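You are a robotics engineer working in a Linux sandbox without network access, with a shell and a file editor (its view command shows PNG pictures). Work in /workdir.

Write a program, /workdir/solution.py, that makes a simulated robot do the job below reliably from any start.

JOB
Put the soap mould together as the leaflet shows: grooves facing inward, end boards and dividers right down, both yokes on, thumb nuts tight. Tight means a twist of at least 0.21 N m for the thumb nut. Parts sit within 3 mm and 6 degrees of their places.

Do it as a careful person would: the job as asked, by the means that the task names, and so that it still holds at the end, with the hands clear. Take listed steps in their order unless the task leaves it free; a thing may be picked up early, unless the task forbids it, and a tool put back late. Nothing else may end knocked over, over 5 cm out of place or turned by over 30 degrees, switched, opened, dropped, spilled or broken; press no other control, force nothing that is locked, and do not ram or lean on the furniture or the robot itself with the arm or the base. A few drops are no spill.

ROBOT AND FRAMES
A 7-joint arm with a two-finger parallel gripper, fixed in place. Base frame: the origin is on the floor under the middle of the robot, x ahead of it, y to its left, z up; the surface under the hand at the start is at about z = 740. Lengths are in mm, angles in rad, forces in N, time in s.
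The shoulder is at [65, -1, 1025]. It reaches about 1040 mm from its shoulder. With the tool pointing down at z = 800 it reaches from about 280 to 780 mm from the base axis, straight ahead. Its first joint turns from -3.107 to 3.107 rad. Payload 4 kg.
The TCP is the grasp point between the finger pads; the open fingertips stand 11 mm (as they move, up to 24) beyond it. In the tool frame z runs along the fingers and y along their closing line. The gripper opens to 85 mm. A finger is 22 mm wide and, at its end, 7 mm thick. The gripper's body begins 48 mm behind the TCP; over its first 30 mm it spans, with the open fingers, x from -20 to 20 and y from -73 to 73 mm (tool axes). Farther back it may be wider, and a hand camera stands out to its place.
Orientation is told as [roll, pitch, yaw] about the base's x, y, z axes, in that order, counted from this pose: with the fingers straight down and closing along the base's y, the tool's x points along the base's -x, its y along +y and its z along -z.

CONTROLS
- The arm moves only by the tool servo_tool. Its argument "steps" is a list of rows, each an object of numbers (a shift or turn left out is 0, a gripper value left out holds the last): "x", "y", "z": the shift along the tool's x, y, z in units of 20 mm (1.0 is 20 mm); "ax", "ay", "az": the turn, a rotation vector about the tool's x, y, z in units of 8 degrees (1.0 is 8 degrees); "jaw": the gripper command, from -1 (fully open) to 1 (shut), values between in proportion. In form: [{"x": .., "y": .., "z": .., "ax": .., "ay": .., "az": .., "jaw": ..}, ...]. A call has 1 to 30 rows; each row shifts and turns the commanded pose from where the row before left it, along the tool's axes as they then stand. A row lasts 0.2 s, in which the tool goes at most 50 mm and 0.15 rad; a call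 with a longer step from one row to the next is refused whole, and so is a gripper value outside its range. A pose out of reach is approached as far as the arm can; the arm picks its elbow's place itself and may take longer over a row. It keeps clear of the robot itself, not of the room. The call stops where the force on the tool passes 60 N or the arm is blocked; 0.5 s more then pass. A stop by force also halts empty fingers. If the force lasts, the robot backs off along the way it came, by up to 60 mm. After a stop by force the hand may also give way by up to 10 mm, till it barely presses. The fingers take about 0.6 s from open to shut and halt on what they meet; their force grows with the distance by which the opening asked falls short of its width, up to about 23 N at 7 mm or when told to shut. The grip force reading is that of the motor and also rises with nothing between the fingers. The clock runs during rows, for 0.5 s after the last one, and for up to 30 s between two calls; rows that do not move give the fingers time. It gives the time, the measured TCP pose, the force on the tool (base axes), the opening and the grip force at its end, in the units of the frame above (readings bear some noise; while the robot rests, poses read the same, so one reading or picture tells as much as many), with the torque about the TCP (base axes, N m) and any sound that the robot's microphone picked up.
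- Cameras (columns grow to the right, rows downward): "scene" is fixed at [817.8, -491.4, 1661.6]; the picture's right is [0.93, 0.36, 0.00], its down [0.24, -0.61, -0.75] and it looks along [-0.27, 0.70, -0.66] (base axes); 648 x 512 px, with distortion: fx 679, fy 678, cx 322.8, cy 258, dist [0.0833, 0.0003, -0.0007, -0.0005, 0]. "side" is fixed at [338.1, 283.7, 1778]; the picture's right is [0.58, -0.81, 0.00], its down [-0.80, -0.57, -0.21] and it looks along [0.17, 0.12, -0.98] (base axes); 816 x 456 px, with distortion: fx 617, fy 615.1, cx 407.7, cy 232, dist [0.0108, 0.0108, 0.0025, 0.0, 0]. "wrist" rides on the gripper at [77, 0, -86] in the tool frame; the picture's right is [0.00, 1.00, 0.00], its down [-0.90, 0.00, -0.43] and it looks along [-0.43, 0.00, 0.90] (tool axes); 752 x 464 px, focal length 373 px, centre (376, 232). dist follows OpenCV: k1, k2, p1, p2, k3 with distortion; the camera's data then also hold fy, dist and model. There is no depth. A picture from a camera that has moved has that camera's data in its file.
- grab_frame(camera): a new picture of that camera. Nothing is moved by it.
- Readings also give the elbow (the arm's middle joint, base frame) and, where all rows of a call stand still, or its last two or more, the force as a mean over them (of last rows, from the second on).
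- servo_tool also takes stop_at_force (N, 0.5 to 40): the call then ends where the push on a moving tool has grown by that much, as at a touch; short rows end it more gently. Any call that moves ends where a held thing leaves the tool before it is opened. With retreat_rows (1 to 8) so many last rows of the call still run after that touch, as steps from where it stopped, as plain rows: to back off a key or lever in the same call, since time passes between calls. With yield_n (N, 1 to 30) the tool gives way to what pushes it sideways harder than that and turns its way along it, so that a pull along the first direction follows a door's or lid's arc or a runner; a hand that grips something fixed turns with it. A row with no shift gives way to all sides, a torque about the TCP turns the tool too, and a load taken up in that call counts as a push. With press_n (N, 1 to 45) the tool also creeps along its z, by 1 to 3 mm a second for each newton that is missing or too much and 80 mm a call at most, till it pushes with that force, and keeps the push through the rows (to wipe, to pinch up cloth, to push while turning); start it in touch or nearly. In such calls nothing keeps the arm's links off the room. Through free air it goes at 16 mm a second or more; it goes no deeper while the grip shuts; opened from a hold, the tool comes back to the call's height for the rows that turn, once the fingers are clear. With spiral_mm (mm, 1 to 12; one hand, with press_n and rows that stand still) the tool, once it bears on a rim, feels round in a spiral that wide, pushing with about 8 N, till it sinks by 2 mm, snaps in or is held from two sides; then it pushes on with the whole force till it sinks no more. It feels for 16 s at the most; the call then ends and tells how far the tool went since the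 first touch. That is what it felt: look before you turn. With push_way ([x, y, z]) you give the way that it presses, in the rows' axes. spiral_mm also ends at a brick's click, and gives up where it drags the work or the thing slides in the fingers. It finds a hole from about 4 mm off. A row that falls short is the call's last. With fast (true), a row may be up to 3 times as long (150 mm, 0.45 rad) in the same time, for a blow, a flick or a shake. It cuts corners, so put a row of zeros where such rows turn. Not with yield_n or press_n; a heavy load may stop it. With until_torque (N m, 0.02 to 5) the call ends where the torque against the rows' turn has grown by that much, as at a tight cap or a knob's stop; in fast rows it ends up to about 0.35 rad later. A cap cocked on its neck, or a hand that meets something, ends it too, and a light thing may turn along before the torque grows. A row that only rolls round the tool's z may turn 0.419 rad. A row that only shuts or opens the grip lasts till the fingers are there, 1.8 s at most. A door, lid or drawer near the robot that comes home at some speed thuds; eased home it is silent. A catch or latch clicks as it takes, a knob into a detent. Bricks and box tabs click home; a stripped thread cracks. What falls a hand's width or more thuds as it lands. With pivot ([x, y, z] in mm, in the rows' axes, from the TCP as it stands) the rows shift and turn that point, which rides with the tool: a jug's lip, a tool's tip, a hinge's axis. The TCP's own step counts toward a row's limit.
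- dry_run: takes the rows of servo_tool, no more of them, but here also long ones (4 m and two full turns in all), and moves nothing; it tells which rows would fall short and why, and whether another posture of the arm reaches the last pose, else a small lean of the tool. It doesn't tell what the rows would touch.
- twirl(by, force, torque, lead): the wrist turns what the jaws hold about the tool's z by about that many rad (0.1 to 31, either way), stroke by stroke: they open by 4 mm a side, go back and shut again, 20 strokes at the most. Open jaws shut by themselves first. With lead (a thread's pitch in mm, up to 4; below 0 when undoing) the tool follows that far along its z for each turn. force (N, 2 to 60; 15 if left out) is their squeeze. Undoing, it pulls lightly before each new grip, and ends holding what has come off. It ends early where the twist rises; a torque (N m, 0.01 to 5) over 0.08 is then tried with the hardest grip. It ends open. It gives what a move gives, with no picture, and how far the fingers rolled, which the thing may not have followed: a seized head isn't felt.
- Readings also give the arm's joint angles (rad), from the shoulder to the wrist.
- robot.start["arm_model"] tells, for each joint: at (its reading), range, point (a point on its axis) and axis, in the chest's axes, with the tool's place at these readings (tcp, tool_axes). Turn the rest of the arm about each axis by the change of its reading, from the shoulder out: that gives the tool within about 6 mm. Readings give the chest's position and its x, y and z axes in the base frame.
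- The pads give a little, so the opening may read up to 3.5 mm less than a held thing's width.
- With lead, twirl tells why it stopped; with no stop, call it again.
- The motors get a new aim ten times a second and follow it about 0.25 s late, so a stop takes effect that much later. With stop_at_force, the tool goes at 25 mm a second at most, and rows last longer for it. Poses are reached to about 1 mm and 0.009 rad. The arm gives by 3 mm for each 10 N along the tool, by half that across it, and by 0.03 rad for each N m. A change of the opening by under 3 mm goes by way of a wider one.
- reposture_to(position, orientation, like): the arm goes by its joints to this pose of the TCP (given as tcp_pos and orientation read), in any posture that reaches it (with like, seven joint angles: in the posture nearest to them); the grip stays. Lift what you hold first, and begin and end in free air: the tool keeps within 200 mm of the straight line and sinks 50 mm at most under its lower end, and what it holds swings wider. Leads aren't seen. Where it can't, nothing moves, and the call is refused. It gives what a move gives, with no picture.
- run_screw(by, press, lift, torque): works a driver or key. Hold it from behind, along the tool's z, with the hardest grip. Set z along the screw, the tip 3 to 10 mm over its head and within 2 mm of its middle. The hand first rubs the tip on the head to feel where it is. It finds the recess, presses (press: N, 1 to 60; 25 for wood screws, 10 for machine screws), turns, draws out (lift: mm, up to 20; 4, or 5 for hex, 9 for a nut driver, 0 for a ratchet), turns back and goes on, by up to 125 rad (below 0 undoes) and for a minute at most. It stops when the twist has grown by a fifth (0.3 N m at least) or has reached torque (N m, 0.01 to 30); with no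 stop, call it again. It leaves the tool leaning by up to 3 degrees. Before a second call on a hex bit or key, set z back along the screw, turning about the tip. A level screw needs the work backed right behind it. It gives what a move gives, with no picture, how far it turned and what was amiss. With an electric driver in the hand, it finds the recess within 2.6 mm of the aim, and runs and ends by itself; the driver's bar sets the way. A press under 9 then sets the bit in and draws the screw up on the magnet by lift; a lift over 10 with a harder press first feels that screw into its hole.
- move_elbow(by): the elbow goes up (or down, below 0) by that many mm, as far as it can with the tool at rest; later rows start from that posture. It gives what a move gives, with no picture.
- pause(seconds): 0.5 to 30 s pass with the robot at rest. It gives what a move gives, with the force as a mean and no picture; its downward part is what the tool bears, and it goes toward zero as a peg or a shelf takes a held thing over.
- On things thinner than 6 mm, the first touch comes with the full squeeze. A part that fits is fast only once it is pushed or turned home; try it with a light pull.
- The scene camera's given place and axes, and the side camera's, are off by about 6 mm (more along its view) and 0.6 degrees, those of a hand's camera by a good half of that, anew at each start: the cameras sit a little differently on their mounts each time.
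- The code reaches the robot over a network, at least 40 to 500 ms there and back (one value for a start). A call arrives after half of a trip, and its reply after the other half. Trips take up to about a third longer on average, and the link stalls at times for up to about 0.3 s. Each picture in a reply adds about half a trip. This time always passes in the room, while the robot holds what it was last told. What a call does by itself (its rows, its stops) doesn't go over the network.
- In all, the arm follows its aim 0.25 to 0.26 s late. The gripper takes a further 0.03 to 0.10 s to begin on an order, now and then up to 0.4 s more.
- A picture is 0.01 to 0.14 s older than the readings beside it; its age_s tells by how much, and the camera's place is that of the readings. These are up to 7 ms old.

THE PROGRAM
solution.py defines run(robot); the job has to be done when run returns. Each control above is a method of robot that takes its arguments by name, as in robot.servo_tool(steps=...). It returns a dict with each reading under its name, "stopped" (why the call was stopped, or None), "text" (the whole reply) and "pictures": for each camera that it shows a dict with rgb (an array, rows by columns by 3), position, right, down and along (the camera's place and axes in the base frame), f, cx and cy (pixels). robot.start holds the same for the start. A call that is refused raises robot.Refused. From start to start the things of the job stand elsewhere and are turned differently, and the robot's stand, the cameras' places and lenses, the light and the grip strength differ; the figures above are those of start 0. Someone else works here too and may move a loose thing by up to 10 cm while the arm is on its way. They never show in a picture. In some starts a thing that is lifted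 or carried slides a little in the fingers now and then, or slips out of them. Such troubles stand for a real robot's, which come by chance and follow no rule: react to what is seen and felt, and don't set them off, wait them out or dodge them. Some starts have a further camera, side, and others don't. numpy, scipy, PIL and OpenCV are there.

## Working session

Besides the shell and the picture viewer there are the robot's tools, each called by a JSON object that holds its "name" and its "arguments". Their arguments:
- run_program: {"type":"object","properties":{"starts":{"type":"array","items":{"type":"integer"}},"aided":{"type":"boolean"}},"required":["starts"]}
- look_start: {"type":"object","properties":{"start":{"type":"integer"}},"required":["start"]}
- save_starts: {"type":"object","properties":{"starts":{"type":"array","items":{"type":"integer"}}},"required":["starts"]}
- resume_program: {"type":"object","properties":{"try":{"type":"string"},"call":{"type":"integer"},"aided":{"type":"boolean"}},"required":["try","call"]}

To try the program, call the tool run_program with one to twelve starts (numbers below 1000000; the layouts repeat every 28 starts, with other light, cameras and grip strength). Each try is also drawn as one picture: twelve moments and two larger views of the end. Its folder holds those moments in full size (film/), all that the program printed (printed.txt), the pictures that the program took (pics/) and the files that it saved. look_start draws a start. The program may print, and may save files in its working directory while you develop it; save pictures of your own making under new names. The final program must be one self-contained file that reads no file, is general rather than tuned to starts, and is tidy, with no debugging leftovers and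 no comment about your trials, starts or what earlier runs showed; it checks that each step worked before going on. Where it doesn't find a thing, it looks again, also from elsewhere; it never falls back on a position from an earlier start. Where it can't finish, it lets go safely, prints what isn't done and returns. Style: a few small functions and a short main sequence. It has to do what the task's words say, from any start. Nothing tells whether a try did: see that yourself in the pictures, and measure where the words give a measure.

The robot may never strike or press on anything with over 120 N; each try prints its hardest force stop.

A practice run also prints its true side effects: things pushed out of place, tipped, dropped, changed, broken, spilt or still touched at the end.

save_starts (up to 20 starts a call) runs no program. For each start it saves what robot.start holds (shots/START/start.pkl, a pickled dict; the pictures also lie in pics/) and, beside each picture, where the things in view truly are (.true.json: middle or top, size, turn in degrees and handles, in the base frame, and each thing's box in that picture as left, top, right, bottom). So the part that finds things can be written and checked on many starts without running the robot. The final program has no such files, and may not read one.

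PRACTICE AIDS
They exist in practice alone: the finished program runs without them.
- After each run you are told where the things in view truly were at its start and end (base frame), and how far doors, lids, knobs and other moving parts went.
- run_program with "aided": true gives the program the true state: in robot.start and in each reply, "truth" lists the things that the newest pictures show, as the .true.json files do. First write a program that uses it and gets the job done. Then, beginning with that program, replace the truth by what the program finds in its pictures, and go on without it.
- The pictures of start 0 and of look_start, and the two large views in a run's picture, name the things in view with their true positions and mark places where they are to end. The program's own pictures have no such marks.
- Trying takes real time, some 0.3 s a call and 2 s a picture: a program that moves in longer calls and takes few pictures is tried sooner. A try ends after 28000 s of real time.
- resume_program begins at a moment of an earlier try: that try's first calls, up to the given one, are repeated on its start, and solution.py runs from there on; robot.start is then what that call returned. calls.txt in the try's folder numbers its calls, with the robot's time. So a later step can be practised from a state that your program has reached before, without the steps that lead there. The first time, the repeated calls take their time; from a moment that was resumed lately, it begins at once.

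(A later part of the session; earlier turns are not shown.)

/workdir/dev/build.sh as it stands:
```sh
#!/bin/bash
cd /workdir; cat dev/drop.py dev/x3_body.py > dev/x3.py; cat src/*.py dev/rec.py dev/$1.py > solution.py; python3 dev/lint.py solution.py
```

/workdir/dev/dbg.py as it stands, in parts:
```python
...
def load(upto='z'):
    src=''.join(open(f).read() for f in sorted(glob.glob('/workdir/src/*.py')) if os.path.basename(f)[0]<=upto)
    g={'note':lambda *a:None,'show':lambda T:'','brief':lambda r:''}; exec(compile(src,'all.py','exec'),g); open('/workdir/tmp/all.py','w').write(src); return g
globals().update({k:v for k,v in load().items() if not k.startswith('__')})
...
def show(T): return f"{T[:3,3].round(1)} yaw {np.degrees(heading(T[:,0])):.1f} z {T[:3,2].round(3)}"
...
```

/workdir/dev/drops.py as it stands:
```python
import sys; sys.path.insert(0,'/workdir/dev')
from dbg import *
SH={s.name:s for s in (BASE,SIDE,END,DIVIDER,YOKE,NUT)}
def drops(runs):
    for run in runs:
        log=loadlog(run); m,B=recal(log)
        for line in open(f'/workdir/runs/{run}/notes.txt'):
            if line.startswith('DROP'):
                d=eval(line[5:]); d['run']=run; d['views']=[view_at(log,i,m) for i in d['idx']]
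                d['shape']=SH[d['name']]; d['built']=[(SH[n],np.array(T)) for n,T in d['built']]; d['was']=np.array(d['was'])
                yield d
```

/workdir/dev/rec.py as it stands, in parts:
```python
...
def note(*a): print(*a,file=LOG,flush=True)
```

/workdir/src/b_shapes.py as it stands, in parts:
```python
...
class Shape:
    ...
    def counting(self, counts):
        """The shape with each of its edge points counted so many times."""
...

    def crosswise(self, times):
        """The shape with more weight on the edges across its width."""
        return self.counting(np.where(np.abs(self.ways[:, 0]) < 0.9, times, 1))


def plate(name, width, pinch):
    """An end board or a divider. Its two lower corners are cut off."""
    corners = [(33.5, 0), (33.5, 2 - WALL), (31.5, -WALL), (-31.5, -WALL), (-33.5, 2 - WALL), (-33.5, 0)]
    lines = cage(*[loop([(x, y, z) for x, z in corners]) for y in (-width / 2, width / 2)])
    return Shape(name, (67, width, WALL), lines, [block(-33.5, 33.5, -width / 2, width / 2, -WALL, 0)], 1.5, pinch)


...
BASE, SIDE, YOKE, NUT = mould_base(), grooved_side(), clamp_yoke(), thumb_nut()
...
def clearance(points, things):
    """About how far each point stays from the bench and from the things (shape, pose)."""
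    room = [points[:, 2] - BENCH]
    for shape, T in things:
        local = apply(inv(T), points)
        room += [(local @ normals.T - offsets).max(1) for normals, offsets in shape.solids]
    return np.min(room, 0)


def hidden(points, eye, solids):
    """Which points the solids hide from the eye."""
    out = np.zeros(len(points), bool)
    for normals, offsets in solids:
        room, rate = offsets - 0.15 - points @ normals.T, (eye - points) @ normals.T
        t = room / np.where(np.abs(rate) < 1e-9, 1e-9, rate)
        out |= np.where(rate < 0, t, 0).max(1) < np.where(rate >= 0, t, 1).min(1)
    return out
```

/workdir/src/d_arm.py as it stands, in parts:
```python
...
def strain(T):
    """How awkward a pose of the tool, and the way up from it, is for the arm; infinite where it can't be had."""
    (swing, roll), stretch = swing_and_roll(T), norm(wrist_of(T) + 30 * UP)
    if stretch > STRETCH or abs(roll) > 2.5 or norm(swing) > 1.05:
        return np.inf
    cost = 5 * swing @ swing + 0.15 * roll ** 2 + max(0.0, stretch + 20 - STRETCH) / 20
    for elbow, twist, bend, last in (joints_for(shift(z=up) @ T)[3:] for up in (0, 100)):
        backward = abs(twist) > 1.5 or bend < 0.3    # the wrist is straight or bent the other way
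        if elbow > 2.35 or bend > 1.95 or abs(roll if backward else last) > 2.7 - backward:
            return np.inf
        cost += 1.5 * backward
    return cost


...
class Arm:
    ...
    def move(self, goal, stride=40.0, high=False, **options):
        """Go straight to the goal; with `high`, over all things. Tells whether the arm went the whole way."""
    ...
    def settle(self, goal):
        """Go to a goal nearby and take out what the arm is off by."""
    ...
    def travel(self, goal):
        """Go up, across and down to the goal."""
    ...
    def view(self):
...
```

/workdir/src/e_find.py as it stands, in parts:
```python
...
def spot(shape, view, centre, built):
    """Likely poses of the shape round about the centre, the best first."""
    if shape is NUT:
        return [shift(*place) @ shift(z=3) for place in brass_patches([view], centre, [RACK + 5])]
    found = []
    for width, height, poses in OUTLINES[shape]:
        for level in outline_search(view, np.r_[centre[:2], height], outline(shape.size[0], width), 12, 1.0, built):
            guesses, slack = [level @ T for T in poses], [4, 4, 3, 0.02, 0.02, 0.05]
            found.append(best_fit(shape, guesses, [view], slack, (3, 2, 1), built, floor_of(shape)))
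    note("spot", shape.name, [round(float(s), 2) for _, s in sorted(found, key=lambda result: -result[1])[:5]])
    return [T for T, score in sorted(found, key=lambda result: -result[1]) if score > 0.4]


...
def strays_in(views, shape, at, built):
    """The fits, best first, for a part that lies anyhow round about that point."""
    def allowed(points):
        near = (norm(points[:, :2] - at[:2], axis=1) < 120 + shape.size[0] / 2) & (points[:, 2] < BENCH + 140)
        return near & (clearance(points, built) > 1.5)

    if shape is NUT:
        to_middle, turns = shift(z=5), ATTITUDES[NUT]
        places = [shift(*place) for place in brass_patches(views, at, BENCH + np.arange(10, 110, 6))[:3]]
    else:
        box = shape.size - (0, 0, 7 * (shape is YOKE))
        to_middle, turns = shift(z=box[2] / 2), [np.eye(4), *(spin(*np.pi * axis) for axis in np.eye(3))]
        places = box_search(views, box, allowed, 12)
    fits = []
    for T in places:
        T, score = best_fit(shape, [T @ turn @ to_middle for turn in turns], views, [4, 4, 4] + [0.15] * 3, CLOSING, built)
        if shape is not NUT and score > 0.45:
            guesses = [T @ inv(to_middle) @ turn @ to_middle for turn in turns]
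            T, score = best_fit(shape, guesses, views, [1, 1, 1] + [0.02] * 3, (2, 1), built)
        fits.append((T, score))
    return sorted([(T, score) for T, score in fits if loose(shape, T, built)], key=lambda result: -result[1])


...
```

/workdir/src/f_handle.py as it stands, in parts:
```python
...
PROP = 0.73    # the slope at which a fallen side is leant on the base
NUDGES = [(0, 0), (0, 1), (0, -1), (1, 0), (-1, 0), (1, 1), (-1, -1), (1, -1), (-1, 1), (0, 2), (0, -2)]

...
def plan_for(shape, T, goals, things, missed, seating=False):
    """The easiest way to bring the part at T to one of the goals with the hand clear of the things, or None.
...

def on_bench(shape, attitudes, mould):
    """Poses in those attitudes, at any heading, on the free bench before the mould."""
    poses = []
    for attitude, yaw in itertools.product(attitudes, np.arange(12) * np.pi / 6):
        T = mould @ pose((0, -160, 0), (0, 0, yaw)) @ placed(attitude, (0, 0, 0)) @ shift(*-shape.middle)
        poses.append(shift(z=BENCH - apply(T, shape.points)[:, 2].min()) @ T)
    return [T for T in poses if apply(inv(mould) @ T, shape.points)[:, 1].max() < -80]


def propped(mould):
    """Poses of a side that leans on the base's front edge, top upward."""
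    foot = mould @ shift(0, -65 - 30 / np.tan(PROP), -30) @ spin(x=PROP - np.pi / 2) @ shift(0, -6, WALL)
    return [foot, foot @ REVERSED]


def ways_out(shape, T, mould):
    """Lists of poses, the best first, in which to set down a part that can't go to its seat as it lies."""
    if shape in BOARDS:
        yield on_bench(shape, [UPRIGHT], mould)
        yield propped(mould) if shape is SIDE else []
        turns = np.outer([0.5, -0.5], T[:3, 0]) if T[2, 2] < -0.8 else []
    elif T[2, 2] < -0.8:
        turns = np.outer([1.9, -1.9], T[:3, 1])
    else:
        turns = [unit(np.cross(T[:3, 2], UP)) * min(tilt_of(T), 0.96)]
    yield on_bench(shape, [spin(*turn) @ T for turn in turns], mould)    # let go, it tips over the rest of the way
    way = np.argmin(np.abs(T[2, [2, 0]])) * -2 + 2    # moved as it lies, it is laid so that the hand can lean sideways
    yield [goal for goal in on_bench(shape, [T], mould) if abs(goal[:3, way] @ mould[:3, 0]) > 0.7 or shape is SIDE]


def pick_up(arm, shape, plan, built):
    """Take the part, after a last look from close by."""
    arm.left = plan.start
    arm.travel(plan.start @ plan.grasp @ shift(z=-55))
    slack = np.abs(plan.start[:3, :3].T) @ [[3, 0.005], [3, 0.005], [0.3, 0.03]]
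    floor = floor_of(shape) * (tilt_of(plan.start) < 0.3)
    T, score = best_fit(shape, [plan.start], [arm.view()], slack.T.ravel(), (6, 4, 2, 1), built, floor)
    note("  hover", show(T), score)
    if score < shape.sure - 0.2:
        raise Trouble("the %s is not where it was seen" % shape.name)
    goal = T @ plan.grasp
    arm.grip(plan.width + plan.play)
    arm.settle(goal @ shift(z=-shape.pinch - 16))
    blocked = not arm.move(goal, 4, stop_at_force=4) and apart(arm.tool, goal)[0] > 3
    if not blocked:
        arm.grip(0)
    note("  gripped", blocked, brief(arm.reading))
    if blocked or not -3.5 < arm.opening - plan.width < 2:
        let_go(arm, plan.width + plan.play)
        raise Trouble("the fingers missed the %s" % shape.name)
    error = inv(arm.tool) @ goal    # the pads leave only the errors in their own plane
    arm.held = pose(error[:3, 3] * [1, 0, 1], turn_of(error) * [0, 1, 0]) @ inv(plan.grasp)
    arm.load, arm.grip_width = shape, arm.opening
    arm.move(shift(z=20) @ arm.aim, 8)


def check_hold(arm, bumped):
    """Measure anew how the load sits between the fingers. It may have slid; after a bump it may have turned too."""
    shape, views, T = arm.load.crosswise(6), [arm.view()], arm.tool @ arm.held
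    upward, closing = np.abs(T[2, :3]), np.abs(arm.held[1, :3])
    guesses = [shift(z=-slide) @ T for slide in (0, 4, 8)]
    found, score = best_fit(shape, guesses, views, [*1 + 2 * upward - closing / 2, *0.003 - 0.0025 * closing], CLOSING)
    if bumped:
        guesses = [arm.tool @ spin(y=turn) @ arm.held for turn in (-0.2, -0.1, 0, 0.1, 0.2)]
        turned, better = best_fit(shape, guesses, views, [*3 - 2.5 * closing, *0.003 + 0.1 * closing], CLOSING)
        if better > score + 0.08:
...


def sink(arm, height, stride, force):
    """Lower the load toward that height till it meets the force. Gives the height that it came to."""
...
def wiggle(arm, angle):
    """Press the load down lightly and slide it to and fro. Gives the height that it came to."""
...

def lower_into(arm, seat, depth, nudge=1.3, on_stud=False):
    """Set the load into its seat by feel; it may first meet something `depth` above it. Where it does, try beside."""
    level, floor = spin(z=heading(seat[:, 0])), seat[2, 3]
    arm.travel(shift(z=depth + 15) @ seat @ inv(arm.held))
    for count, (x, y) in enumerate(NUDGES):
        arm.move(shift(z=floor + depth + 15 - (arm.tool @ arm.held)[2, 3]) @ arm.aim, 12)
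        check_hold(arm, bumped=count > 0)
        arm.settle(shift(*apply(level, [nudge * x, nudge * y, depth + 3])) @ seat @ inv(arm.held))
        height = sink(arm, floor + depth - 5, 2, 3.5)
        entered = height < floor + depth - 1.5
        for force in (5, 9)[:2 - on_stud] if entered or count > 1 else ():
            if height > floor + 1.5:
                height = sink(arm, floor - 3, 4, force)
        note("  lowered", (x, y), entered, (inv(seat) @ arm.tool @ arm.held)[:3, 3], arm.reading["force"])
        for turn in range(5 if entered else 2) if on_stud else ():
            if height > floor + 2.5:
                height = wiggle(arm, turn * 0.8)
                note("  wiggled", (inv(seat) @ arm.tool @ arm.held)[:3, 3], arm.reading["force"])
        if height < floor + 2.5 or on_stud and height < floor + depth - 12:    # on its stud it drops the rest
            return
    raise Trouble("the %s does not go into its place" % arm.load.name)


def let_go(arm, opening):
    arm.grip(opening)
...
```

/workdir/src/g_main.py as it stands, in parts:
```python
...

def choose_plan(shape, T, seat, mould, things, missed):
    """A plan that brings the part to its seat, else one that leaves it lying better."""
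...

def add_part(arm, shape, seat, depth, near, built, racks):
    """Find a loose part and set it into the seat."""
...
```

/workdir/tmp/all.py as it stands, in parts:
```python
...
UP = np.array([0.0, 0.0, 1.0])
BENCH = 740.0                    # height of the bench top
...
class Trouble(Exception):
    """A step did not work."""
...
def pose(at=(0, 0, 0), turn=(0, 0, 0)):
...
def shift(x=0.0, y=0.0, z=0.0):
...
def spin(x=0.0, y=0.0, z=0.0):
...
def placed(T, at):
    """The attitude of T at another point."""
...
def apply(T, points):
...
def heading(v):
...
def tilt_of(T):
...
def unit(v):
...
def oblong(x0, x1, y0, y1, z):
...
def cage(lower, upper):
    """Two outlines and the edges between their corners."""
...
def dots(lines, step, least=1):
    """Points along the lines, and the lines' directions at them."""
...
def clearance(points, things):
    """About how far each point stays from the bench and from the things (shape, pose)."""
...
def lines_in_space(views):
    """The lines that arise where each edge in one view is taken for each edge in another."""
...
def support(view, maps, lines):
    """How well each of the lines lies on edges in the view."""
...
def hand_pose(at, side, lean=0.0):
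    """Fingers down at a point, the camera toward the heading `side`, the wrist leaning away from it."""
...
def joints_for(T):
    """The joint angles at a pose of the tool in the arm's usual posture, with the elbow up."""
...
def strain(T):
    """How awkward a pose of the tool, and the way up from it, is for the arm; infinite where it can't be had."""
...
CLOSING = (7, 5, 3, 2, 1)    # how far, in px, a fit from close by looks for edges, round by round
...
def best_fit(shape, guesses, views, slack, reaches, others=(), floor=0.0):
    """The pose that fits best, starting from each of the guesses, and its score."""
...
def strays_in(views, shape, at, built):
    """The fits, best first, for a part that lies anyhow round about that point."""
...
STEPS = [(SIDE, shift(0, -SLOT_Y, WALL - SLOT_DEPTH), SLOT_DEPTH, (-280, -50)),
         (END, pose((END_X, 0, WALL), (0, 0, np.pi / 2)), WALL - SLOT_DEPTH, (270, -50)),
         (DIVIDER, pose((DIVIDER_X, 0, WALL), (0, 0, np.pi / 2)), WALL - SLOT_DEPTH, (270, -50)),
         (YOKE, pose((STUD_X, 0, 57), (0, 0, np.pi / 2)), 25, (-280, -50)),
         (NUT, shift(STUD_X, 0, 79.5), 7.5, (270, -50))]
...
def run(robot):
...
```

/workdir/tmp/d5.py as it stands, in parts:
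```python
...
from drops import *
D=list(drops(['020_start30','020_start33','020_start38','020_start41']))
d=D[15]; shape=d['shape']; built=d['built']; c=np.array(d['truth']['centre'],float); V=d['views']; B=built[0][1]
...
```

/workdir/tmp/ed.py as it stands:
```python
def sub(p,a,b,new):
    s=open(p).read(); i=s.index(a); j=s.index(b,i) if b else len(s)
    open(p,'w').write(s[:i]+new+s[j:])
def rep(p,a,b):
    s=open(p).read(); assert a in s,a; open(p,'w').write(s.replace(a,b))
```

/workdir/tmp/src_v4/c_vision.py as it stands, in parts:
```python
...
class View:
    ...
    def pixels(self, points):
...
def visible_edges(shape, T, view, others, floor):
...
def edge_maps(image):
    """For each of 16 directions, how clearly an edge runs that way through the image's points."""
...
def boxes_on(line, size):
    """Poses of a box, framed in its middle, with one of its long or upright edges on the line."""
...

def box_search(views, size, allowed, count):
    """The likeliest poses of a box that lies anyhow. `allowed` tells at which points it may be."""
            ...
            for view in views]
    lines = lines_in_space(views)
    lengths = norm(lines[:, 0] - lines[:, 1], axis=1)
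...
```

```bash
cd /workdir && cat > tmp/p3.py <<'EOF'
import sys; sys.path.insert(0,'dev')
from dbg import *
for r in (433,500,560):
  print('r',r)
  for side in np.arange(0,3.2,0.52):
    T=hand_pose((r,0,758),side,0.8)
    print(round(side,1),joints_for(T)[3:],joints_for(shift(z=100)@T)[3:],strain(T), '| cam down', joints_for(hand_pose((r,0,775),side,-0.8))[3:],strain(hand_pose((r,0,775),side,-0.8)))
EOF
python3 tmp/p3.py
```

```text
r 433
0.0 [2.81 3.14 1.68 3.14] [2.82 3.14 1.05 3.14] inf | cam down [ 1.27 -0.    1.57 -0.  ] 3.2000000000000015
0.5 [ 2.61 -2.35  1.08 -2.68] [ 2.62 -2.08  0.8  -3.14] inf | cam down [1.35 0.23 1.49 0.21] 3.240560000000002
1.0 [ 2.26 -1.48  0.8  -3.12] [ 2.26 -1.21  0.87  2.76] inf | cam down [1.58 0.48 1.29 0.35] 3.3622400000000017
1.6 [ 1.9  -0.84  0.98  2.83] [ 1.91 -0.75  1.14  2.64] inf | cam down [1.9  0.81 1.01 0.35] 3.5650400000000015
2.1 [ 1.59 -0.49  1.25  2.8 ] [ 1.59 -0.47  1.42  2.71] inf | cam down [2.25 1.41 0.81 0.06] 3.8489600000000013
2.6 [ 1.35 -0.24  1.46  2.93] [ 1.35 -0.24  1.63  2.88] inf | cam down [ 2.61  2.29  1.02 -0.4 ] inf
3.1 [ 1.26 -0.01  1.55  3.13] [ 1.26 -0.01  1.72  3.13] inf | cam down [ 2.83  3.1   1.61 -0.04] inf
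r 500
0.0 [2.59 3.14 1.23 3.14] [ 2.59  3.14  0.78 -3.14] inf | cam down [ 0.9 -0.   1.8 -0. ] inf
0.5 [ 2.43 -2.33  0.93 -2.94] [ 2.43 -2.05  0.71  2.94] inf | cam down [1.02 0.25 1.69 0.28] 3.240560000000002
1.0 [ 2.08 -1.43  0.81  2.93] [ 2.08 -1.2   0.88  2.59] inf | cam down [1.31 0.49 1.43 0.46] 3.3622400000000017
1.6 [ 1.69 -0.83  1.06  2.67] [ 1.69 -0.76  1.21  2.51] 3.5650400000000007 | cam down [1.68 0.8  1.1  0.5 ] 3.5650400000000015
2.1 [ 1.32 -0.5   1.39  2.69] [ 1.32 -0.49  1.54  2.61] 3.8489599999999995 | cam down [2.07 1.36 0.82 0.28] 3.8489600000000013
2.6 [ 1.03 -0.26  1.66  2.86] [ 1.03 -0.26  1.81  2.82] inf | cam down [ 2.42  2.27  0.88 -0.14] inf
3.1 [ 0.9  -0.01  1.77  3.13] [ 0.9  -0.01  1.92  3.13] inf | cam down [ 2.6   3.11  1.17 -0.02] inf
r 560
0.0 [2.41 3.14 0.97 3.14] [ 2.41  3.14  0.62 -3.14] inf | cam down [ 0.37 -0.    2.11 -0.  ] inf
0.5 [ 2.25 -2.28  0.8  -3.14] [ 2.25 -1.99  0.64  2.76] 6.2405599999999986 | cam down [0.61 0.27 1.93 0.36] inf
1.0 [ 1.9  -1.35  0.82  2.73] [ 1.9  -1.16  0.89  2.44] inf | cam down [1.03 0.5  1.57 0.57] 3.3622400000000017
1.6 [ 1.48 -0.81  1.15  2.53] [ 1.48 -0.76  1.28  2.4 ] 3.5650400000000007 | cam down [1.47 0.78 1.18 0.63] 3.5650400000000015
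2.1 [ 1.04 -0.51  1.54  2.58] [ 1.04 -0.52  1.67  2.51] 3.8489599999999995 | cam down [1.89 1.29 0.84 0.47] 3.8489600000000013
2.6 [ 0.61 -0.28  1.9   2.78] [ 0.62 -0.3   2.03  2.74] inf | cam down [2.25 2.21 0.77 0.06] inf
3.1 [ 0.36 -0.01  2.1   3.12] [ 0.36 -0.01  2.23  3.12] inf | cam down [ 2.41  3.11  0.92 -0.01] inf
```

```bash
cd /workdir && python3 - <<'EOF'
import sys; sys.path.insert(0,'/workdir/tmp')
from ed import *
A='/workdir/src/d_arm.py'
rep(A,"abs(roll if backward else last) > 2.7 - backward:","(abs(roll) > 1.7 if backward else abs(last) > 2.93):")
B='/workdir/src/b_shapes.py'
sub(B,'    def crosswise(self','def plate(','''    def favouring(self, way, times):
        """The shape with more weight on the edges that run that way."""
        return self.counting(np.where(np.abs(self.ways @ way) > 0.9, times, 1))


''')
F='/workdir/src/f_handle.py'
rep(F,'''    shape, views, T = arm.load.crosswise(6), [arm.view()], arm.tool @ arm.held
''','''    shape = arm.load.favouring(arm.held[1, :3], round(100 / np.clip(arm.opening, 4, 8)))
    views, T = [arm.view()], arm.tool @ arm.held
''')
rep(F,"for slide in (0, 4, 8)]","for slide in (0, 4, 8, 12, 16)]")
rep(F,", (-1, 1), (0, 2), (0, -2)]",", (-1, 1)]")
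sub(F,'def lower_into(','def let_go(','''def lower_into(arm, seat, depth, nudge=1.3, on_stud=False):
    """Set the load into its seat by feel; it may first meet something `depth` above it. Where it does, try beside."""
    level, floor = spin(z=heading(seat[:, 0])), seat[2, 3]
    arm.travel(shift(z=depth + 20) @ seat @ inv(arm.held))
    for count, (x, y) in enumerate(NUDGES):
        arm.move(shift(z=floor + depth + 20 - (arm.tool @ arm.held)[2, 3]) @ arm.aim, 12)
        check_hold(arm, bumped=count > 0)
        arm.settle(shift(*apply(level, [nudge * x, nudge * y, depth + 3])) @ seat @ inv(arm.held))
        height = sink(arm, floor + depth - 5, 2, 3.5)
        entered = height < floor + depth - 1.5
        for force in (5, 9)[:2 - on_stud] if entered or count > 1 else ():
            if height > floor + 1.5:
                height = sink(arm, floor - 6, 4, force)
        note("  lowered", (x, y), entered, (inv(seat) @ arm.tool @ arm.held)[:3, 3], arm.reading["force"])
        for turn in range(5 if entered else 2) if on_stud else ():
            if height > floor + 2.5:
                height = wiggle(arm, turn * 0.8)
                note("  wiggled", (inv(seat) @ arm.tool @ arm.held)[:3, 3], arm.reading["force"])
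        if height < floor + min(depth / 2, 13):    # that far in, it drops the rest of the way
            return
    raise Trouble("the %s does not go into its place" % arm.load.name)


''')
sub(F,'def on_bench(','def propped(','''def on_bench(shape, attitudes, mould):
    """Poses in those attitudes, at any heading, on the free bench before the mould."""
    poses, gap = [], 7 * (shape is NUT)    # leaning fingers reach lower than a nut
    for attitude, yaw in itertools.product(attitudes, np.arange(12) * np.pi / 6):
        T = mould @ pose((0, -160, 0), (0, 0, yaw)) @ placed(attitude, (0, 0, 0)) @ shift(*-shape.middle)
        poses.append(shift(z=BENCH + gap - apply(T, shape.points)[:, 2].min()) @ T)
    return [T for T in poses if apply(inv(mould) @ T, shape.points)[:, 1].max() < -80]


''')
sub(F,"    way = np.argmin(np.abs(T[2, [2, 0]]))","def pick_up(",'''

''')
G='/workdir/src/g_main.py'
sub(G,'def choose_plan(','def add_part(','''def plan_onward(shape, T, seat, mould, things, missed):
    """A plan that brings the part to its seat, else one that leaves it more upright, or None."""
    plan = None
    if shape is NUT or tilt_of(T) < 0.8:
        plan = plan_for(shape, T, [seat @ turn for turn in shape.alike], things, missed, seating=True)
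    for goals in ways_out(shape, T, mould):
        plan = plan or goals and plan_for(shape, T, goals, things, missed)
    return plan or None


def choose_plan(shape, T, seat, mould, things, missed):
    """A plan that takes the part onward, else one that lays it on the free bench so that it can be taken onward."""
    plan = plan_onward(shape, T, seat, mould, things, missed)
    nearest = max(np.vstack([T[:3, :3].T, -T[:3, :3].T]), key=lambda axis: axis[2])
    level = spin(*unit(np.cross(nearest, UP)) * np.arccos(min(nearest[2], 1))) @ T
    if not plan:
        goals = [goal for goal in on_bench(shape, [level], mould) if plan_onward(shape, goal, seat, mould, things, [])]
        plan = plan_for(shape, T, goals, things, missed) or plan_for(shape, T, on_bench(shape, [T], mould), things, missed)
    if not plan:
        raise Trouble("the fingers have no room beside the %s" % shape.name)
    return plan


''')
C='/workdir/src/c_vision.py'
sub(C,'def box_search(','    lines = lines_in_space','''def new_edges(view, things):
    """The view's edge maps, blurred and without the edges of the things that are known."""
    maps = edge_maps(view.rgb)
    for shape, T in things:
        points, ways = visible_edges(shape, T, view, things, 0.0)
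        for a, b in zip(*(view.pixels(apply(T, points + end * ways)) for end in (-1.5, 1.5))):
            for kind in round(heading(b - a) * 16 / np.pi) + np.arange(-1, 2):
                cv2.line(maps[kind % 16], np.int32(a.round()), np.int32(b.round()), 0.2, 4)
    return np.array([cv2.GaussianBlur(cv2.dilate(m, np.ones((3, 3))), (0, 0), 1.5) for m in maps])


def box_search(views, size, things, allowed, count):
    """The likeliest poses of a box that lies anyhow among the things. `allowed` tells at which points it may be."""
    maps = [new_edges(view, things) for view in views]
''')
E='/workdir/src/e_find.py'
rep(E,"box_search(views, box, allowed, 12)","box_search(views, box, built, allowed, 12)")
rep(E,"< 120 + shape.size[0] / 2","< 160 + shape.size[0] / 2")
EOF
python3 tmp/d4.py; python3 tmp/d5.py
```

```text
0 end board 0.7 tilt 1 0 22.1 0.1 8.0 12 [-0.    0.    9.63] -1.0 -1.0 [64.1  0.  55. ] yaw -90.0 z [ 0. -0.  1.]
1 end board 0.82 tilt 96 95 22.2 8.5 55.0 12 [ -0.92  18.7  -27.5 ] -0.99 -1.0 [ -27.5 -161.5  -26.5] yaw -86.9 z [-1.   -0.05  0.  ]
2 divider 0.65 tilt 1 0 22.8 0.1 4.0 12 [-0.    0.   -1.45] -1.0 -1.0 [21.5 -0.  55. ] yaw -90.0 z [-0.  0.  1.]
3 divider 0.6 tilt 4 0 23.6 0.1 4.0 12 [ 0.   -0.   -1.45] -1.0 -1.0 [21.5 -0.  55. ] yaw 90.0 z [ 0. -0.  1.]
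4 grooved side 0.75 tilt 0 0 28.8 0.1 12.0 12 [ 0.   -0.   -3.35] -1.0 -1.0 [  0. -36.  47.] yaw -0.0 z [ 0. -0.  1.]
5 grooved side 0.77 tilt 0 0 35.6 0.1 12.0 12 [ 0.   -0.   -3.35] -1.0 -1.0 [ -0. -36.  47.] yaw 0.0 z [-0. -0.  1.]
6 end board 0.71 tilt 1 0 18.2 0.7 67.0 12 [ -0.    16.85 -19.33] -0.79 -0.78 [  -0.  -160.    23.3] yaw -90.0 z [-0. -0.  1.]
7 end board 0.73 tilt 90 90 16.5 5.7 55.0 12 [  1.87  19.49 -27.5 ] -0.99 -0.98 [  26.6 -166.8  -27.7] yaw 75.7 z [ 0.97 -0.25  0.  ]
8 divider 0.85 tilt 92 90 15.8 6.2 67.0 12 [  0.    18.49 -30.28] -0.93 -0.92 [  23.  -145.   -29.7] yaw 123.2 z [ 0.84  0.55 -0.  ]
9 divider 0.78 tilt 0 0 12.3 0.1 4.0 12 [-0.    0.   -1.45] -1.0 -1.0 [21.5  0.  55. ] yaw -90.0 z [0. 0. 1.]
10 end board 0.77 tilt 93 93 19.6 0.9 8.0 7 [-23.41   0.    -4.76] -0.54 -0.7 [   0.  -160.    24.6] yaw -180.0 z [-0. -0.  1.]
11 end board 0.79 tilt 90 90 21.2 27.4 55.0 12 [ 10.47 -18.68 -27.5 ] -1.0 -0.78 [  -2.7 -132.6    3.1] yaw -177.4 z [-0.1   0.99  0.  ]
12 divider 0.81 tilt 0 0 21.3 0.1 4.0 12 [-6.44  0.   -2.76] -0.92 -0.92 [21.5  0.  55. ] yaw 90.0 z [0. 0. 1.]
13 divider 0.92 tilt 90 90 20.7 0.5 67.0 12 [ -0.    18.22 -20.61] -0.7 -0.72 [   0.  -160.    24.6] yaw -90.0 z [0. 0. 1.]
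14 end board 0.86 tilt 0 0 25.1 0.3 8.0 7 [ 3.9  -0.   12.24] -0.98 -0.98 [64.1  0.  55. ] yaw 90.0 z [-0.  0.  1.]
15 none
16 divider 0.9 tilt 104 105 29.5 13.0 67.0 12 [  0.    18.76 -32.12] -0.94 -0.83 [ -26.2 -151.5  -29.4] yaw -107.9 z [-0.95  0.31  0.  ]
0 1 3.8 55.0 12 [ -1.87  23.49 -27.5 ] -0.98 -0.73 [ -0.  -61.5  11.1] yaw 180.0 z [-0.    0.74  0.67]
0 -1 3.8 55.0 12 [ -1.87 -23.49 -27.5 ] -0.98 -0.73 [ -0.  -61.5  11.1] yaw 0.0 z [-0.    0.74  0.67]
1 1 3.4 55.0 12 [  1.87  23.49 -27.5 ] -0.98 -0.73 [ -0.  -61.5  11.1] yaw 180.0 z [-0.    0.74  0.67]
1 -1 3.6 55.0 12 [  1.87 -23.49 -27.5 ] -0.98 -0.73 [ -0.  -61.5  11.1] yaw 0.0 z [-0.    0.74  0.67]
2 1 2.3 55.0 12 [  1.87  23.49 -27.5 ] -0.98 -0.73 [  0.  -61.5  11.1] yaw 180.0 z [0.   0.74 0.67]
2 -1 2.3 55.0 12 [  1.87 -23.49 -27.5 ] -0.98 -0.73 [  0.  -61.5  11.1] yaw 0.0 z [0.   0.74 0.67]
3 1 3.8 55.0 12 [  1.87  23.49 -27.5 ] -0.98 -0.73 [  0.  -61.5  11.1] yaw 180.0 z [0.   0.74 0.67]
3 -1 3.4 55.0 12 [  1.87 -23.49 -27.5 ] -0.98 -0.73 [  0.  -61.5  11.1] yaw 0.0 z [0.   0.74 0.67]
[ 511. -401.  825.] {'centre': [511.0, -401.0, 825.0], 'yaw': -46.0, 'tilt': 43} [-40.54   2.1   53.61] [ 526.54 -383.36  909.89]
[ 497.  -471.4  817. ] yaw -135.3 z [0.02 0.05 1.  ] 0.75 81.3 10.922876559051474 0.6931818181818182
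[ 528.  -441.3  795.9] yaw -137.8 z [0.69 0.68 0.24] 0.75 69.0 14.880405895522358 0.59375
[ 528.1 -441.2  792.1] yaw 40.7 z [0.7  0.69 0.18] 0.73 70.4 14.963695677712053 0.6221590909090909
[ 494.5 -473.7  818.7] yaw -135.3 z [-0.    0.02  1.  ] 0.72 82.4 8.163353265263709 0.6875
[ 520.3 -438.8  807.5] yaw -50.7 z [0.71 0.7  0.01] 0.58 60.8 3.920835012049338 0.3721590909090909
```

```bash
cd /workdir && cat > tmp/d6.py <<'EOF'
import sys; sys.path.insert(0,'dev')
from drops import *
D=list(drops(['020_start41']))
d=[d for d in D if d['truth']['tilt']==43][0]; shape=d['shape']; built=d['built']; c=np.array(d['truth']['centre'],float); V=d['views']; B=built[0][1]
print([(s.name,show(inv(B)@T)) for s,T in built])
G=[pose(c,(0,0,np.radians(-46)))@spin(y=a)@shift(*-shape.middle) for a in (0.75,-0.75)]
T,s=best_fit(shape,G,V,[4,4,4,.15,.15,.15],CLOSING,built); print(show(T),s)
maps=[new_edges(v,built) for v in V]; L=lines_in_space(V); n=norm(L[:,0]-L[:,1],axis=1); L=L[(n>22)&(n<75)]
ok=lambda p:(norm(p[:,:2]-c[:2],axis=1)<190)&(p[:,2]<BENCH+140)&(clearance(p,built)>1.5)
L=L[ok(L[:,0])&ok(L[:,1])]
S=np.array([support(v,m,L) for v,m in zip(V,maps)]); votes=np.prod(0.1+S,0); o=np.argsort(-votes)
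on=[np.abs(clearance(L[:,k],[(shape,T)]))<2 for k in (0,1)]; on=on[0]&on[1]
print(len(L),[(r,S[:,i].round(2)) for r,i in enumerate(o) if on[i]][:6], votes[o[[0,50,149]]])
x,y,z=shape.size/2
edges=np.array([e for e in cage(oblong(-x,x,-y,y,-z),oblong(-x,x,-y,y,z)) if norm(np.subtract(*e))>15])
def vote(P): return np.array([support(v,m,apply(P,edges)).mean() for v,m in zip(V,maps)])
print('true',vote(T@shift(*shape.middle)))
for P in box_search(V,shape.size,built,ok,12): print(show(P),vote(P))
EOF
python3 tmp/d6.py | sed 's/array//g'
```

```text
[('mould base', '[0. 0. 0.] yaw 0.0 z [0. 0. 1.]'), ('grooved side', '[ -0. -36.  47.] yaw 0.0 z [0. 0. 1.]'), ('grooved side', '[ 0. 36. 47.] yaw -180.0 z [0. 0. 1.]')]
[ 499.9 -385.   845.5] yaw -45.7 z [-0.38  0.57  0.73] 0.8221462926297476
1063 [(15, ([0.84, 0.89, 0.83], dtype=float32)), (19, ([0.84, 0.88, 0.83], dtype=float32)), (21, ([0.83, 0.88, 0.83], dtype=float32)), (22, ([0.83, 0.87, 0.83], dtype=float32)), (23, ([0.83, 0.89, 0.81], dtype=float32)), (24, ([0.8 , 0.89, 0.83], dtype=float32))] [0.97 0.69 0.43]
true [0.64 0.56 0.62]
[ 505.4 -462.9  787.7] yaw 44.3 z [0.71 0.69 0.16] [0.5  0.65 0.67]
[ 505.2 -463.5  794.8] yaw 44.4 z [0.71 0.7  0.09] [0.48 0.62 0.71]
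[ 499.7 -460.2  825.1] yaw 44.8 z [-0.06  0.07 -1.  ] [0.5  0.68 0.62]
[ 502.5 -456.9  819.8] yaw 114.1 z [0.71 0.7  0.03] [0.52 0.66 0.59]
[ 497.2 -471.1  796.7] yaw 45.0 z [-0.08 -0.08 -0.99] [0.43 0.57 0.74]
[ 496.2 -472.4  801.6] yaw 44.8 z [-0.05 -0.05 -1.  ] [0.39 0.6  0.76]
[ 498.5 -461.   830.2] yaw 44.7 z [-0.04  0.08 -1.  ] [0.52 0.56 0.6 ]
[ 499.  -461.3  822.4] yaw 44.5 z [-0.11  0.01 -0.99] [0.49 0.66 0.55]
[ 500.3 -459.3  816.9] yaw 159.4 z [ 0.71  0.7  -0.04] [0.48 0.61 0.57]
[ 501.5 -458.   829.8] yaw 44.8 z [-0.06  0.06 -1.  ] [0.47 0.6  0.58]
[ 501.3 -457.5  824.3] yaw 118.7 z [0.71 0.7  0.03] [0.5  0.55 0.58]
[ 501.6 -463.5  844.9] yaw -29.4 z [-0.71 -0.7  -0.03] [0.85 0.32 0.52]
```

```bash
cd /workdir && python3 - <<'EOF'
import sys; sys.path.insert(0,'/workdir/tmp')
from ed import *
C='/workdir/src/c_vision.py'
sub(C,'def box_search(',None,'''def box_search(views, size, things, centre, radius, count):
    """The likeliest poses of a box that lies anyhow among the things, round about the centre."""
    maps, lines = [new_edges(view, things) for view in views], lines_in_space(views)
    lengths = norm(lines[:, 0] - lines[:, 1], axis=1)
    near = (norm((lines - centre)[..., :2], axis=-1) < radius) & (lines[..., 2] < BENCH + 140)
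    lines = lines[(lengths > 22) & (lengths < size[0] + 8) & near.all(1)]
    lines = lines[np.minimum(clearance(lines[:, 0], things), clearance(lines[:, 1], things)) > 1.5]
    votes = np.prod([0.1 + support(view, m, lines) for view, m in zip(views, maps)], 0)
    x, y, z = size / 2
    edges = np.array([edge for edge in cage(oblong(-x, x, -y, y, -z), oblong(-x, x, -y, y, z))
                      if norm(np.subtract(*edge)) > 15])
    hits, points = [], dots(edges, 8)[0]
    for line in lines[np.argsort(-votes)[:150]]:
        poses = boxes_on(line, size)
        there = np.einsum("pij,enj->peni", poses[:, :3, :3], edges) + poses[:, None, None, :3, 3]
        votes = np.prod([support(view, m, there).mean(1) for view, m in zip(views, maps)], 0)
        votes *= there[..., 2].min((1, 2)) > BENCH - 6
        free = (i for i in np.argsort(-votes)[:8] if clearance(apply(poses[i], points), things).min() > -5)
        hits += [(votes[i], poses[i]) for i in itertools.islice(free, 1)]
    poses = []
    for _, T in sorted(hits, key=lambda hit: -hit[0]):
        if all(norm((T - other)[:3, 3]) > 3 for other in poses):
            poses.append(T)
    return poses[:count]


''')
E='/workdir/src/e_find.py'
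sub(E,'    def allowed(points):','    if shape is NUT:\n        to_middle','')
rep(E,"box_search(views, box, built, allowed, 12)","box_search(views, box, built, at, 160 + box[0] / 2, 14)")
EOF
python3 tmp/d4.py | cut -c1-50 | head -17
```

```text
Still running in the background as job /tmp/bash_jobs.1000/1e66cf72a907 (pid 5917).
```

```bash
cat /tmp/bash_jobs.1000/1e66cf72a907/stdout; cd /workdir; top -bn1 | head -12 | tail -6; cat > tmp/d7.py <<'EOF'
import sys; sys.path.insert(0,'dev')
from drops import *
import cProfile,pstats
d=next(iter(drops(['020_start41'])))
cProfile.run("strays_in(d['views'],d['shape'],d['was'][:3,3],d['built'])",'tmp/prof')
pstats.Stats('tmp/prof').sort_stats('cumtime').print_stats(14)
EOF
python3 tmp/d7.py | tail -20 | cut -c1-130
```

```text
0 end board 0.7 tilt 1 0 33.6 0.1 8.0 12 [-0.    0
1 end board 0.82 tilt 96 95 31.7 12.1 55.0 12 [ -0
2 divider 0.65 tilt 1 0 25.6 0.1 4.0 12 [-0.    0.
3 divider 0.63 tilt 2 0 31.4 0.1 4.0 12 [ 0.   -0.
4 grooved side 0.75 tilt 0 0 42.0 0.1 12.0 12 [ 0.
5 grooved side 0.77 tilt 0 0 44.8 0.1 12.0 12 [ 0.
6 end board 0.71 tilt 1 0 21.8 0.6 67.0 12 [ -0.  
7 end board 0.73 tilt 90 90 26.3 8.0 55.0 12 [  1.
8 divider 0.85 tilt 92 90 23.1 7.1 67.0 12 [  0.  
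9 divider 0.78 tilt 0 0 20.2 0.1 4.0 12 [-0.    0.
10 end board 0.77 tilt 93 93 31.7 1.1 8.0 7 [-23.4
11 end board 0.79 tilt 90 90 30.2 36.0 55.0 12 [ 1
12 divider 0.81 tilt 0 0 30.6 0.1 4.0 12 [-6.44  0
13 divider 0.92 tilt 90 90 27.6 0.5 67.0 12 [ -0. 
14 end board 0.86 tilt 0 0 23.8 0.3 8.0 7 [ 3.9  -
15 end board 0.82 tilt 43 43 24.8 0.3 8.0 12 [ 3.3
16 divider 0.9 tilt 104 105 26.6 11.5 67.0 12 [  0
  PID USER      PR  NI    VIRT    RES    SHR S  %CPU  %MEM     TIME+ COMMAND
    1 root      10 -10   63008  12132   9188 S   0.0   0.3   0:51.80 process_a+
    2 root      20   0       0      0      0 S   0.0   0.0   0:00.01 kthreadd
    3 root      20   0       0      0      0 S   0.0   0.0   0:00.00 pool_work+
    4 root       0 -20       0      0      0 I   0.0   0.0   0:00.00 kworker/R+
    5 root       0 -20       0      0      0 I   0.0   0.0   0:00.00 kworker/R+
   Ordered by: cumulative time
   List reduced from 173 to 14 due to restriction <14>

   ncalls  tottime  percall  cumtime  percall filename:lineno(function)
        1    0.000    0.000   32.508   32.508 {built-in method builtins.exec}
        1    0.000    0.000   32.508   32.508 <string>:1(<module>)
        1    0.003    0.003   32.508   32.508 all.py:813(strays_in)
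       22    0.000    0.000   24.770    1.126 all.py:714(best_fit)
  2094/30    0.006    0.000   24.770    0.826 {built-in method builtins.max}
       88    0.001    0.000   24.769    0.281 all.py:716(refined)
       88    0.554    0.006   24.768    0.281 all.py:334(fit)
     2073    0.229    0.000   13.698    0.007 all.py:327(visible_edges)
     2073    0.276    0.000   12.742    0.006 all.py:277(shows)
    10365    6.006    0.001   10.719    0.001 all.py:243(hidden)
     2064    1.696    0.001    9.127    0.004 all.py:310(match_edges)
        1    0.086    0.086    7.715    7.715 all.py:449(box_search)
   155008    6.809    0.000    6.809    0.000 {method 'reduce' of 'numpy.ufunc' objects}
      453    1.560    0.003    3.399    0.008 all.py:419(support)
```

```bash
cd /workdir && python3 - <<'EOF'
import sys; sys.path.insert(0,'/workdir/tmp')
from ed import *
B='/workdir/src/b_shapes.py'
rep(B,"room += [(local @ normals.T - offsets).max(1) for normals, offsets in shape.solids]","room += [(normals @ local.T - offsets[:, None]).max(0) for normals, offsets in shape.solids]")
sub(B,"        room, rate = offsets - 0.15","    return out",'''        room, rate = offsets[:, None] - 0.15 - normals @ points.T, normals @ (eye - points).T
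        t = room / np.where(np.abs(rate) < 1e-9, 1e-9, rate)
        out |= np.where(rate < 0, t, 0).max(0) < np.where(rate >= 0, t, 1).min(0)
''')
EOF
python3 tmp/d7.py | tail -16 | head -3 | cut -c1-130; python3 tmp/p2.py | tail -1; cat >> tmp/p1.py <<'EOF'
for sh,T in ((NUT,T),(NUT,B@shift(0,-160,-16)@spin(x=np.pi/2)),(NUT,B@shift(0,-160,-16)@spin(y=np.pi/2)@spin(z=0.314)),(NUT,B@shift(250,-130,-30)@spin(x=np.pi)),(YOKE,B@shift(0,-160,-30)@spin(x=np.pi)),(YOKE,B@shift(-400,-100,-30)@spin(x=np.pi)),(YOKE,B@shift(0,-160,-30)@spin(z=1.57)@spin(x=np.pi))):
    t0=time.time(); p=choose_plan(sh,T,B@STEPS[4 if sh is NUT else 3][1],B,things,[]); print('P',sh.name,p.grasp[:3,3],(p.start@p.grasp)[:3,2],(p.goal@p.grasp)[:3,2],show(inv(B)@p.goal),round(time.time()-t0,1))
EOF
python3 tmp/p1.py | grep ^P; dev/build.sh x3 | grep -v top
```

```text
        1    0.000    0.000   27.696   27.696 {built-in method builtins.exec}
        1    0.000    0.000   27.696   27.696 <string>:1(<module>)
        1    0.003    0.003   27.696   27.696 all.py:813(strays_in)
[  -0. -160.   25.] yaw -90.0 z [0. 0. 1.]
P thumb nut [ -0.    -0.   -25.46] [-0.  0. -1.] [-0.  0. -1.] [   0. -160.  -23.] yaw -93.0 z [ 0. -0. -1.] 135.2
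P thumb nut [19.32 -0.    7.41] [ 0.57 -0.2  -0.8 ] [-0.6  -0.6  -0.54] [90.   0.  79.5] yaw 180.0 z [-0.  0.  1.] 0.6
P thumb nut [-19.32   0.     7.41] [ 0.57  0.2  -0.8 ] [ 0.83  0.13 -0.54] [90.   0.  79.5] yaw 144.0 z [-0. -0.  1.] 0.8
P thumb nut [ -0.    -0.   -25.46] [-0.  0. -1.] [-0.  0. -1.] [  -0. -160.  -23.] yaw -93.0 z [ 0. -0. -1.] 139.2
P clamp yoke [-44.66   0.   -24.4 ] [-0.57 -0.57 -0.59] [ 0.41  0.71 -0.57] [  -7.8 -162.1   24.7] yaw -165.0 z [-0.91 -0.24  0.32] 3.6
P clamp yoke [ 44.66  -0.   -24.4 ] [ 0.57  0.57 -0.59] [ 0.41  0.71 -0.57] [  -7.8 -162.1   24.7] yaw 15.0 z [-0.91 -0.24  0.32] 2.5
P clamp yoke [ 29.68  -0.   -29.36] [-0.03  0.03 -1.  ] [-0.04  0.   -1.  ] [  -0. -160.  -30.] yaw 135.0 z [ 0.  0. -1.] 28.7
```

{"name": "run_program", "arguments": {"starts": [5,10,14,16], "aided": true}}

```text
start 5: the program ran to its end; ended at 1794 s after 532 calls; force stops 0; side effects: none; picture: runs/024_start5/film.png
truly, at the start (base frame, mm): grooved side middle [626.0, -233.0, 771.0], turned -135.0 degrees; end board middle [269.0, -590.0, 771.0], turned -135.0 degrees; divider middle [199.0, -661.0, 771.0], turned -135.0 degrees; clamp yoke middle [661.0, -47.0, 748.0], turned -58.0 degrees; grooved side middle [665.0, -272.0, 771.0], turned 45.0 degrees; end board middle [308.0, -629.0, 771.0], turned -135.0 degrees; divider middle [238.0, -700.0, 771.0], turned -135.0 degrees; clamp yoke middle [529.0, -191.0, 755.0], turned -30.0 degrees; thumb nut middle [189.0, -547.0, 759.0], turned -47.0 degrees; thumb nut middle [90.0, -566.0, 747.0], turned -175.0 degrees; dividers board middle [234.0, -626.0, 746.0], turned -135.0 degrees; mould base middle [411.0, -428.0, 791.0], turned -135.0 degrees
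truly, at the end (base frame, mm): grooved side middle [436.0, -453.0, 789.0], turned 45.0 degrees; end board middle [365.0, -473.0, 797.0], turned 135.0 degrees; divider middle [396.0, -443.0, 797.0], turned -45.0 degrees; clamp yoke middle [474.0, -364.0, 818.0], turned 135.0 degrees; grooved side middle [385.0, -402.0, 789.0], turned -135.0 degrees; end board middle [455.0, -383.0, 797.0], turned -45.0 degrees; divider middle [426.0, -413.0, 797.0], turned 135.0 degrees; clamp yoke middle [348.0, -491.0, 818.0], turned -45.0 degrees; thumb nut middle [347.0, -491.0, 834.0], turned -60.0 degrees; thumb nut middle [474.0, -364.0, 834.0], turned -156.0 degrees; mould base middle [410.0, -427.0, 791.0], turned -135.0 degrees; dividers board middle [234.0, -625.0, 746.0], turned -135.0 degrees; mould leaflet middle [653.0, -627.0, 873.0], turned -134.0 degrees; sides board middle [626.0, -233.0, 746.0], turned -135.0 degrees
Trying again: the grooved side was dropped for practice
Trying again: the end board was dropped for practice
Trying again: the divider was dropped for practice
Trying again: the clamp yoke was dropped for practice
The mould is together and both thumb nuts are tight.

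start 10: the program ran to its end; ended at 2121 s after 703 calls; force stops 0; side effects: none; picture: runs/024_start10/film.png
truly, at the start (base frame, mm): grooved side middle [662.0, -269.0, 771.0], turned -135.0 degrees; end board middle [305.0, -626.0, 771.0], turned -135.0 degrees; divider middle [234.0, -697.0, 771.0], turned -135.0 degrees; clamp yoke middle [639.0, -211.0, 760.0], turned 36.0 degrees; grooved side middle [701.0, -308.0, 771.0], turned 45.0 degrees; end board middle [344.0, -665.0, 771.0], turned -135.0 degrees; divider middle [273.0, -735.0, 771.0], turned -135.0 degrees; clamp yoke middle [507.0, -200.0, 748.0], turned 101.0 degrees; thumb nut middle [239.0, -506.0, 747.0], turned -102.0 degrees; thumb nut middle [168.0, -597.0, 747.0], turned -1.0 degrees; mould base middle [446.0, -463.0, 791.0], turned -135.0 degrees; dividers board middle [269.0, -661.0, 746.0], turned -135.0 degrees
truly, at the end (base frame, mm): grooved side middle [421.0, -437.0, 790.0], turned -135.0 degrees; end board middle [401.0, -507.0, 797.0], turned -45.0 degrees; divider middle [431.0, -479.0, 797.0], turned -45.0 degrees; clamp yoke middle [510.0, -399.0, 818.0], turned -44.0 degrees; grooved side middle [472.0, -488.0, 790.0], turned 45.0 degrees; end board middle [491.0, -417.0, 797.0], turned -45.0 degrees; divider middle [462.0, -448.0, 797.0], turned -45.0 degrees; clamp yoke middle [382.0, -526.0, 818.0], turned 135.0 degrees; thumb nut middle [510.0, -399.0, 842.0], turned -46.0 degrees; thumb nut middle [333.0, -347.0, 747.0], turned -4.0 degrees; mould base middle [446.0, -463.0, 791.0], turned -135.0 degrees; dividers board middle [268.0, -660.0, 746.0], turned -135.0 degrees; sides board middle [662.0, -269.0, 746.0], turned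 -135.0 degrees
Trying again: the grooved side was dropped for practice
Trying again: the clamp yoke was dropped for practice
Trying again: the thumb nut was dropped for practice
Trying again: the thumb nut slipped out of the fingers
Trying again: the fingers missed the thumb nut
Stopped: the thumb nut could not be set in. Not done: set in a thumb nut; tighten a thumb nut; tighten a thumb nut.

start 14: the program ran to its end; ended at 2150 s after 796 calls; force stops 0; side effects: none; picture: runs/024_start14/film.png
truly, at the start (base frame, mm): grooved side middle [697.0, -233.0, 771.0], turned -135.0 degrees; end board middle [332.0, -579.0, 771.0], turned -132.0 degrees; divider middle [265.0, -654.0, 771.0], turned -132.0 degrees; clamp yoke middle [645.0, -110.0, 755.0], turned -27.0 degrees; grooved side middle [736.0, -272.0, 771.0], turned 45.0 degrees; end board middle [373.0, -616.0, 771.0], turned -132.0 degrees; divider middle [306.0, -690.0, 771.0], turned -132.0 degrees; clamp yoke middle [508.0, -217.0, 748.0], turned 13.0 degrees; thumb nut middle [250.0, -528.0, 759.0], turned -23.0 degrees; thumb nut middle [173.0, -539.0, 747.0], turned -77.0 degrees; sides board middle [697.0, -233.0, 746.0], turned -135.0 degrees
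truly, at the end (base frame, mm): grooved side middle [456.0, -402.0, 789.0], turned -135.0 degrees; end board middle [526.0, -382.0, 797.0], turned -45.0 degrees; divider middle [466.0, -443.0, 797.0], turned -45.0 degrees; clamp yoke middle [417.0, -492.0, 818.0], turned -45.0 degrees; grooved side middle [507.0, -453.0, 789.0], turned 45.0 degrees; end board middle [436.0, -472.0, 797.0], turned 135.0 degrees; divider middle [496.0, -412.0, 797.0], turned -45.0 degrees; clamp yoke middle [545.0, -364.0, 818.0], turned -45.0 degrees; thumb nut middle [369.0, -315.0, 747.0], turned 176.0 degrees; thumb nut middle [545.0, -364.0, 842.0], turned -12.0 degrees; mould base middle [482.0, -428.0, 791.0], turned -135.0 degrees; dividers board middle [299.0, -617.0, 746.0], turned -132.0 degrees; sides board middle [697.0, -233.0, 746.0], turned -135.0 degrees
Trying again: the grooved side was dropped for practice
Trying again: the end board was dropped for practice
Trying again: the divider was dropped for practice
Trying again: the fingers missed the thumb nut
Trying again: the thumb nut was dropped for practice
Stopped: the thumb nut could not be set in. Not done: set in a thumb nut; tighten a thumb nut; tighten a thumb nut.

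start 16: the program ran to its end; ended at 1622 s after 448 calls; force stops 0; side effects: none; picture: runs/024_start16/film.png
truly, at the start (base frame, mm): grooved side middle [661.0, -195.0, 771.0], turned -134.0 degrees; end board middle [305.0, -555.0, 771.0], turned -135.0 degrees; divider middle [234.0, -626.0, 771.0], turned -135.0 degrees; clamp yoke middle [602.0, -95.0, 755.0], turned -18.0 degrees; grooved side middle [701.0, -233.0, 771.0], turned 46.0 degrees; end board middle [344.0, -594.0, 771.0], turned -135.0 degrees; divider middle [273.0, -665.0, 771.0], turned -135.0 degrees; clamp yoke middle [492.0, -171.0, 748.0], turned 81.0 degrees; thumb nut middle [209.0, -463.0, 747.0], turned -107.0 degrees; thumb nut middle [143.0, -532.0, 747.0], turned 52.0 degrees; mould base middle [446.0, -392.0, 791.0], turned -135.0 degrees; sides board middle [661.0, -195.0, 746.0], turned -134.0 degrees
truly, at the end (base frame, mm): grooved side middle [421.0, -366.0, 789.0], turned -135.0 degrees; end board middle [491.0, -347.0, 797.0], turned 135.0 degrees; divider middle [431.0, -408.0, 797.0], turned -45.0 degrees; clamp yoke middle [383.0, -455.0, 818.0], turned -45.0 degrees; grooved side middle [472.0, -417.0, 789.0], turned 45.0 degrees; end board middle [401.0, -437.0, 797.0], turned -45.0 degrees; divider middle [461.0, -377.0, 797.0], turned -45.0 degrees; clamp yoke middle [510.0, -328.0, 818.0], turned 135.0 degrees; thumb nut middle [382.0, -456.0, 834.0], turned -89.0 degrees; thumb nut middle [510.0, -328.0, 834.0], turned 66.0 degrees; mould base middle [446.0, -392.0, 791.0], turned -135.0 degrees; dividers board middle [269.0, -590.0, 746.0], turned -135.0 degrees; mould leaflet middle [670.0, -615.0, 873.0], turned -137.0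 degrees; sides board middle [661.0, -195.0, 746.0], turned -134.0 degrees
Trying again: the grooved side was dropped for practice
Trying again: the end board was dropped for practice
Trying again: the clamp yoke was dropped for practice
The mould is together and both thumb nuts are tight.
```

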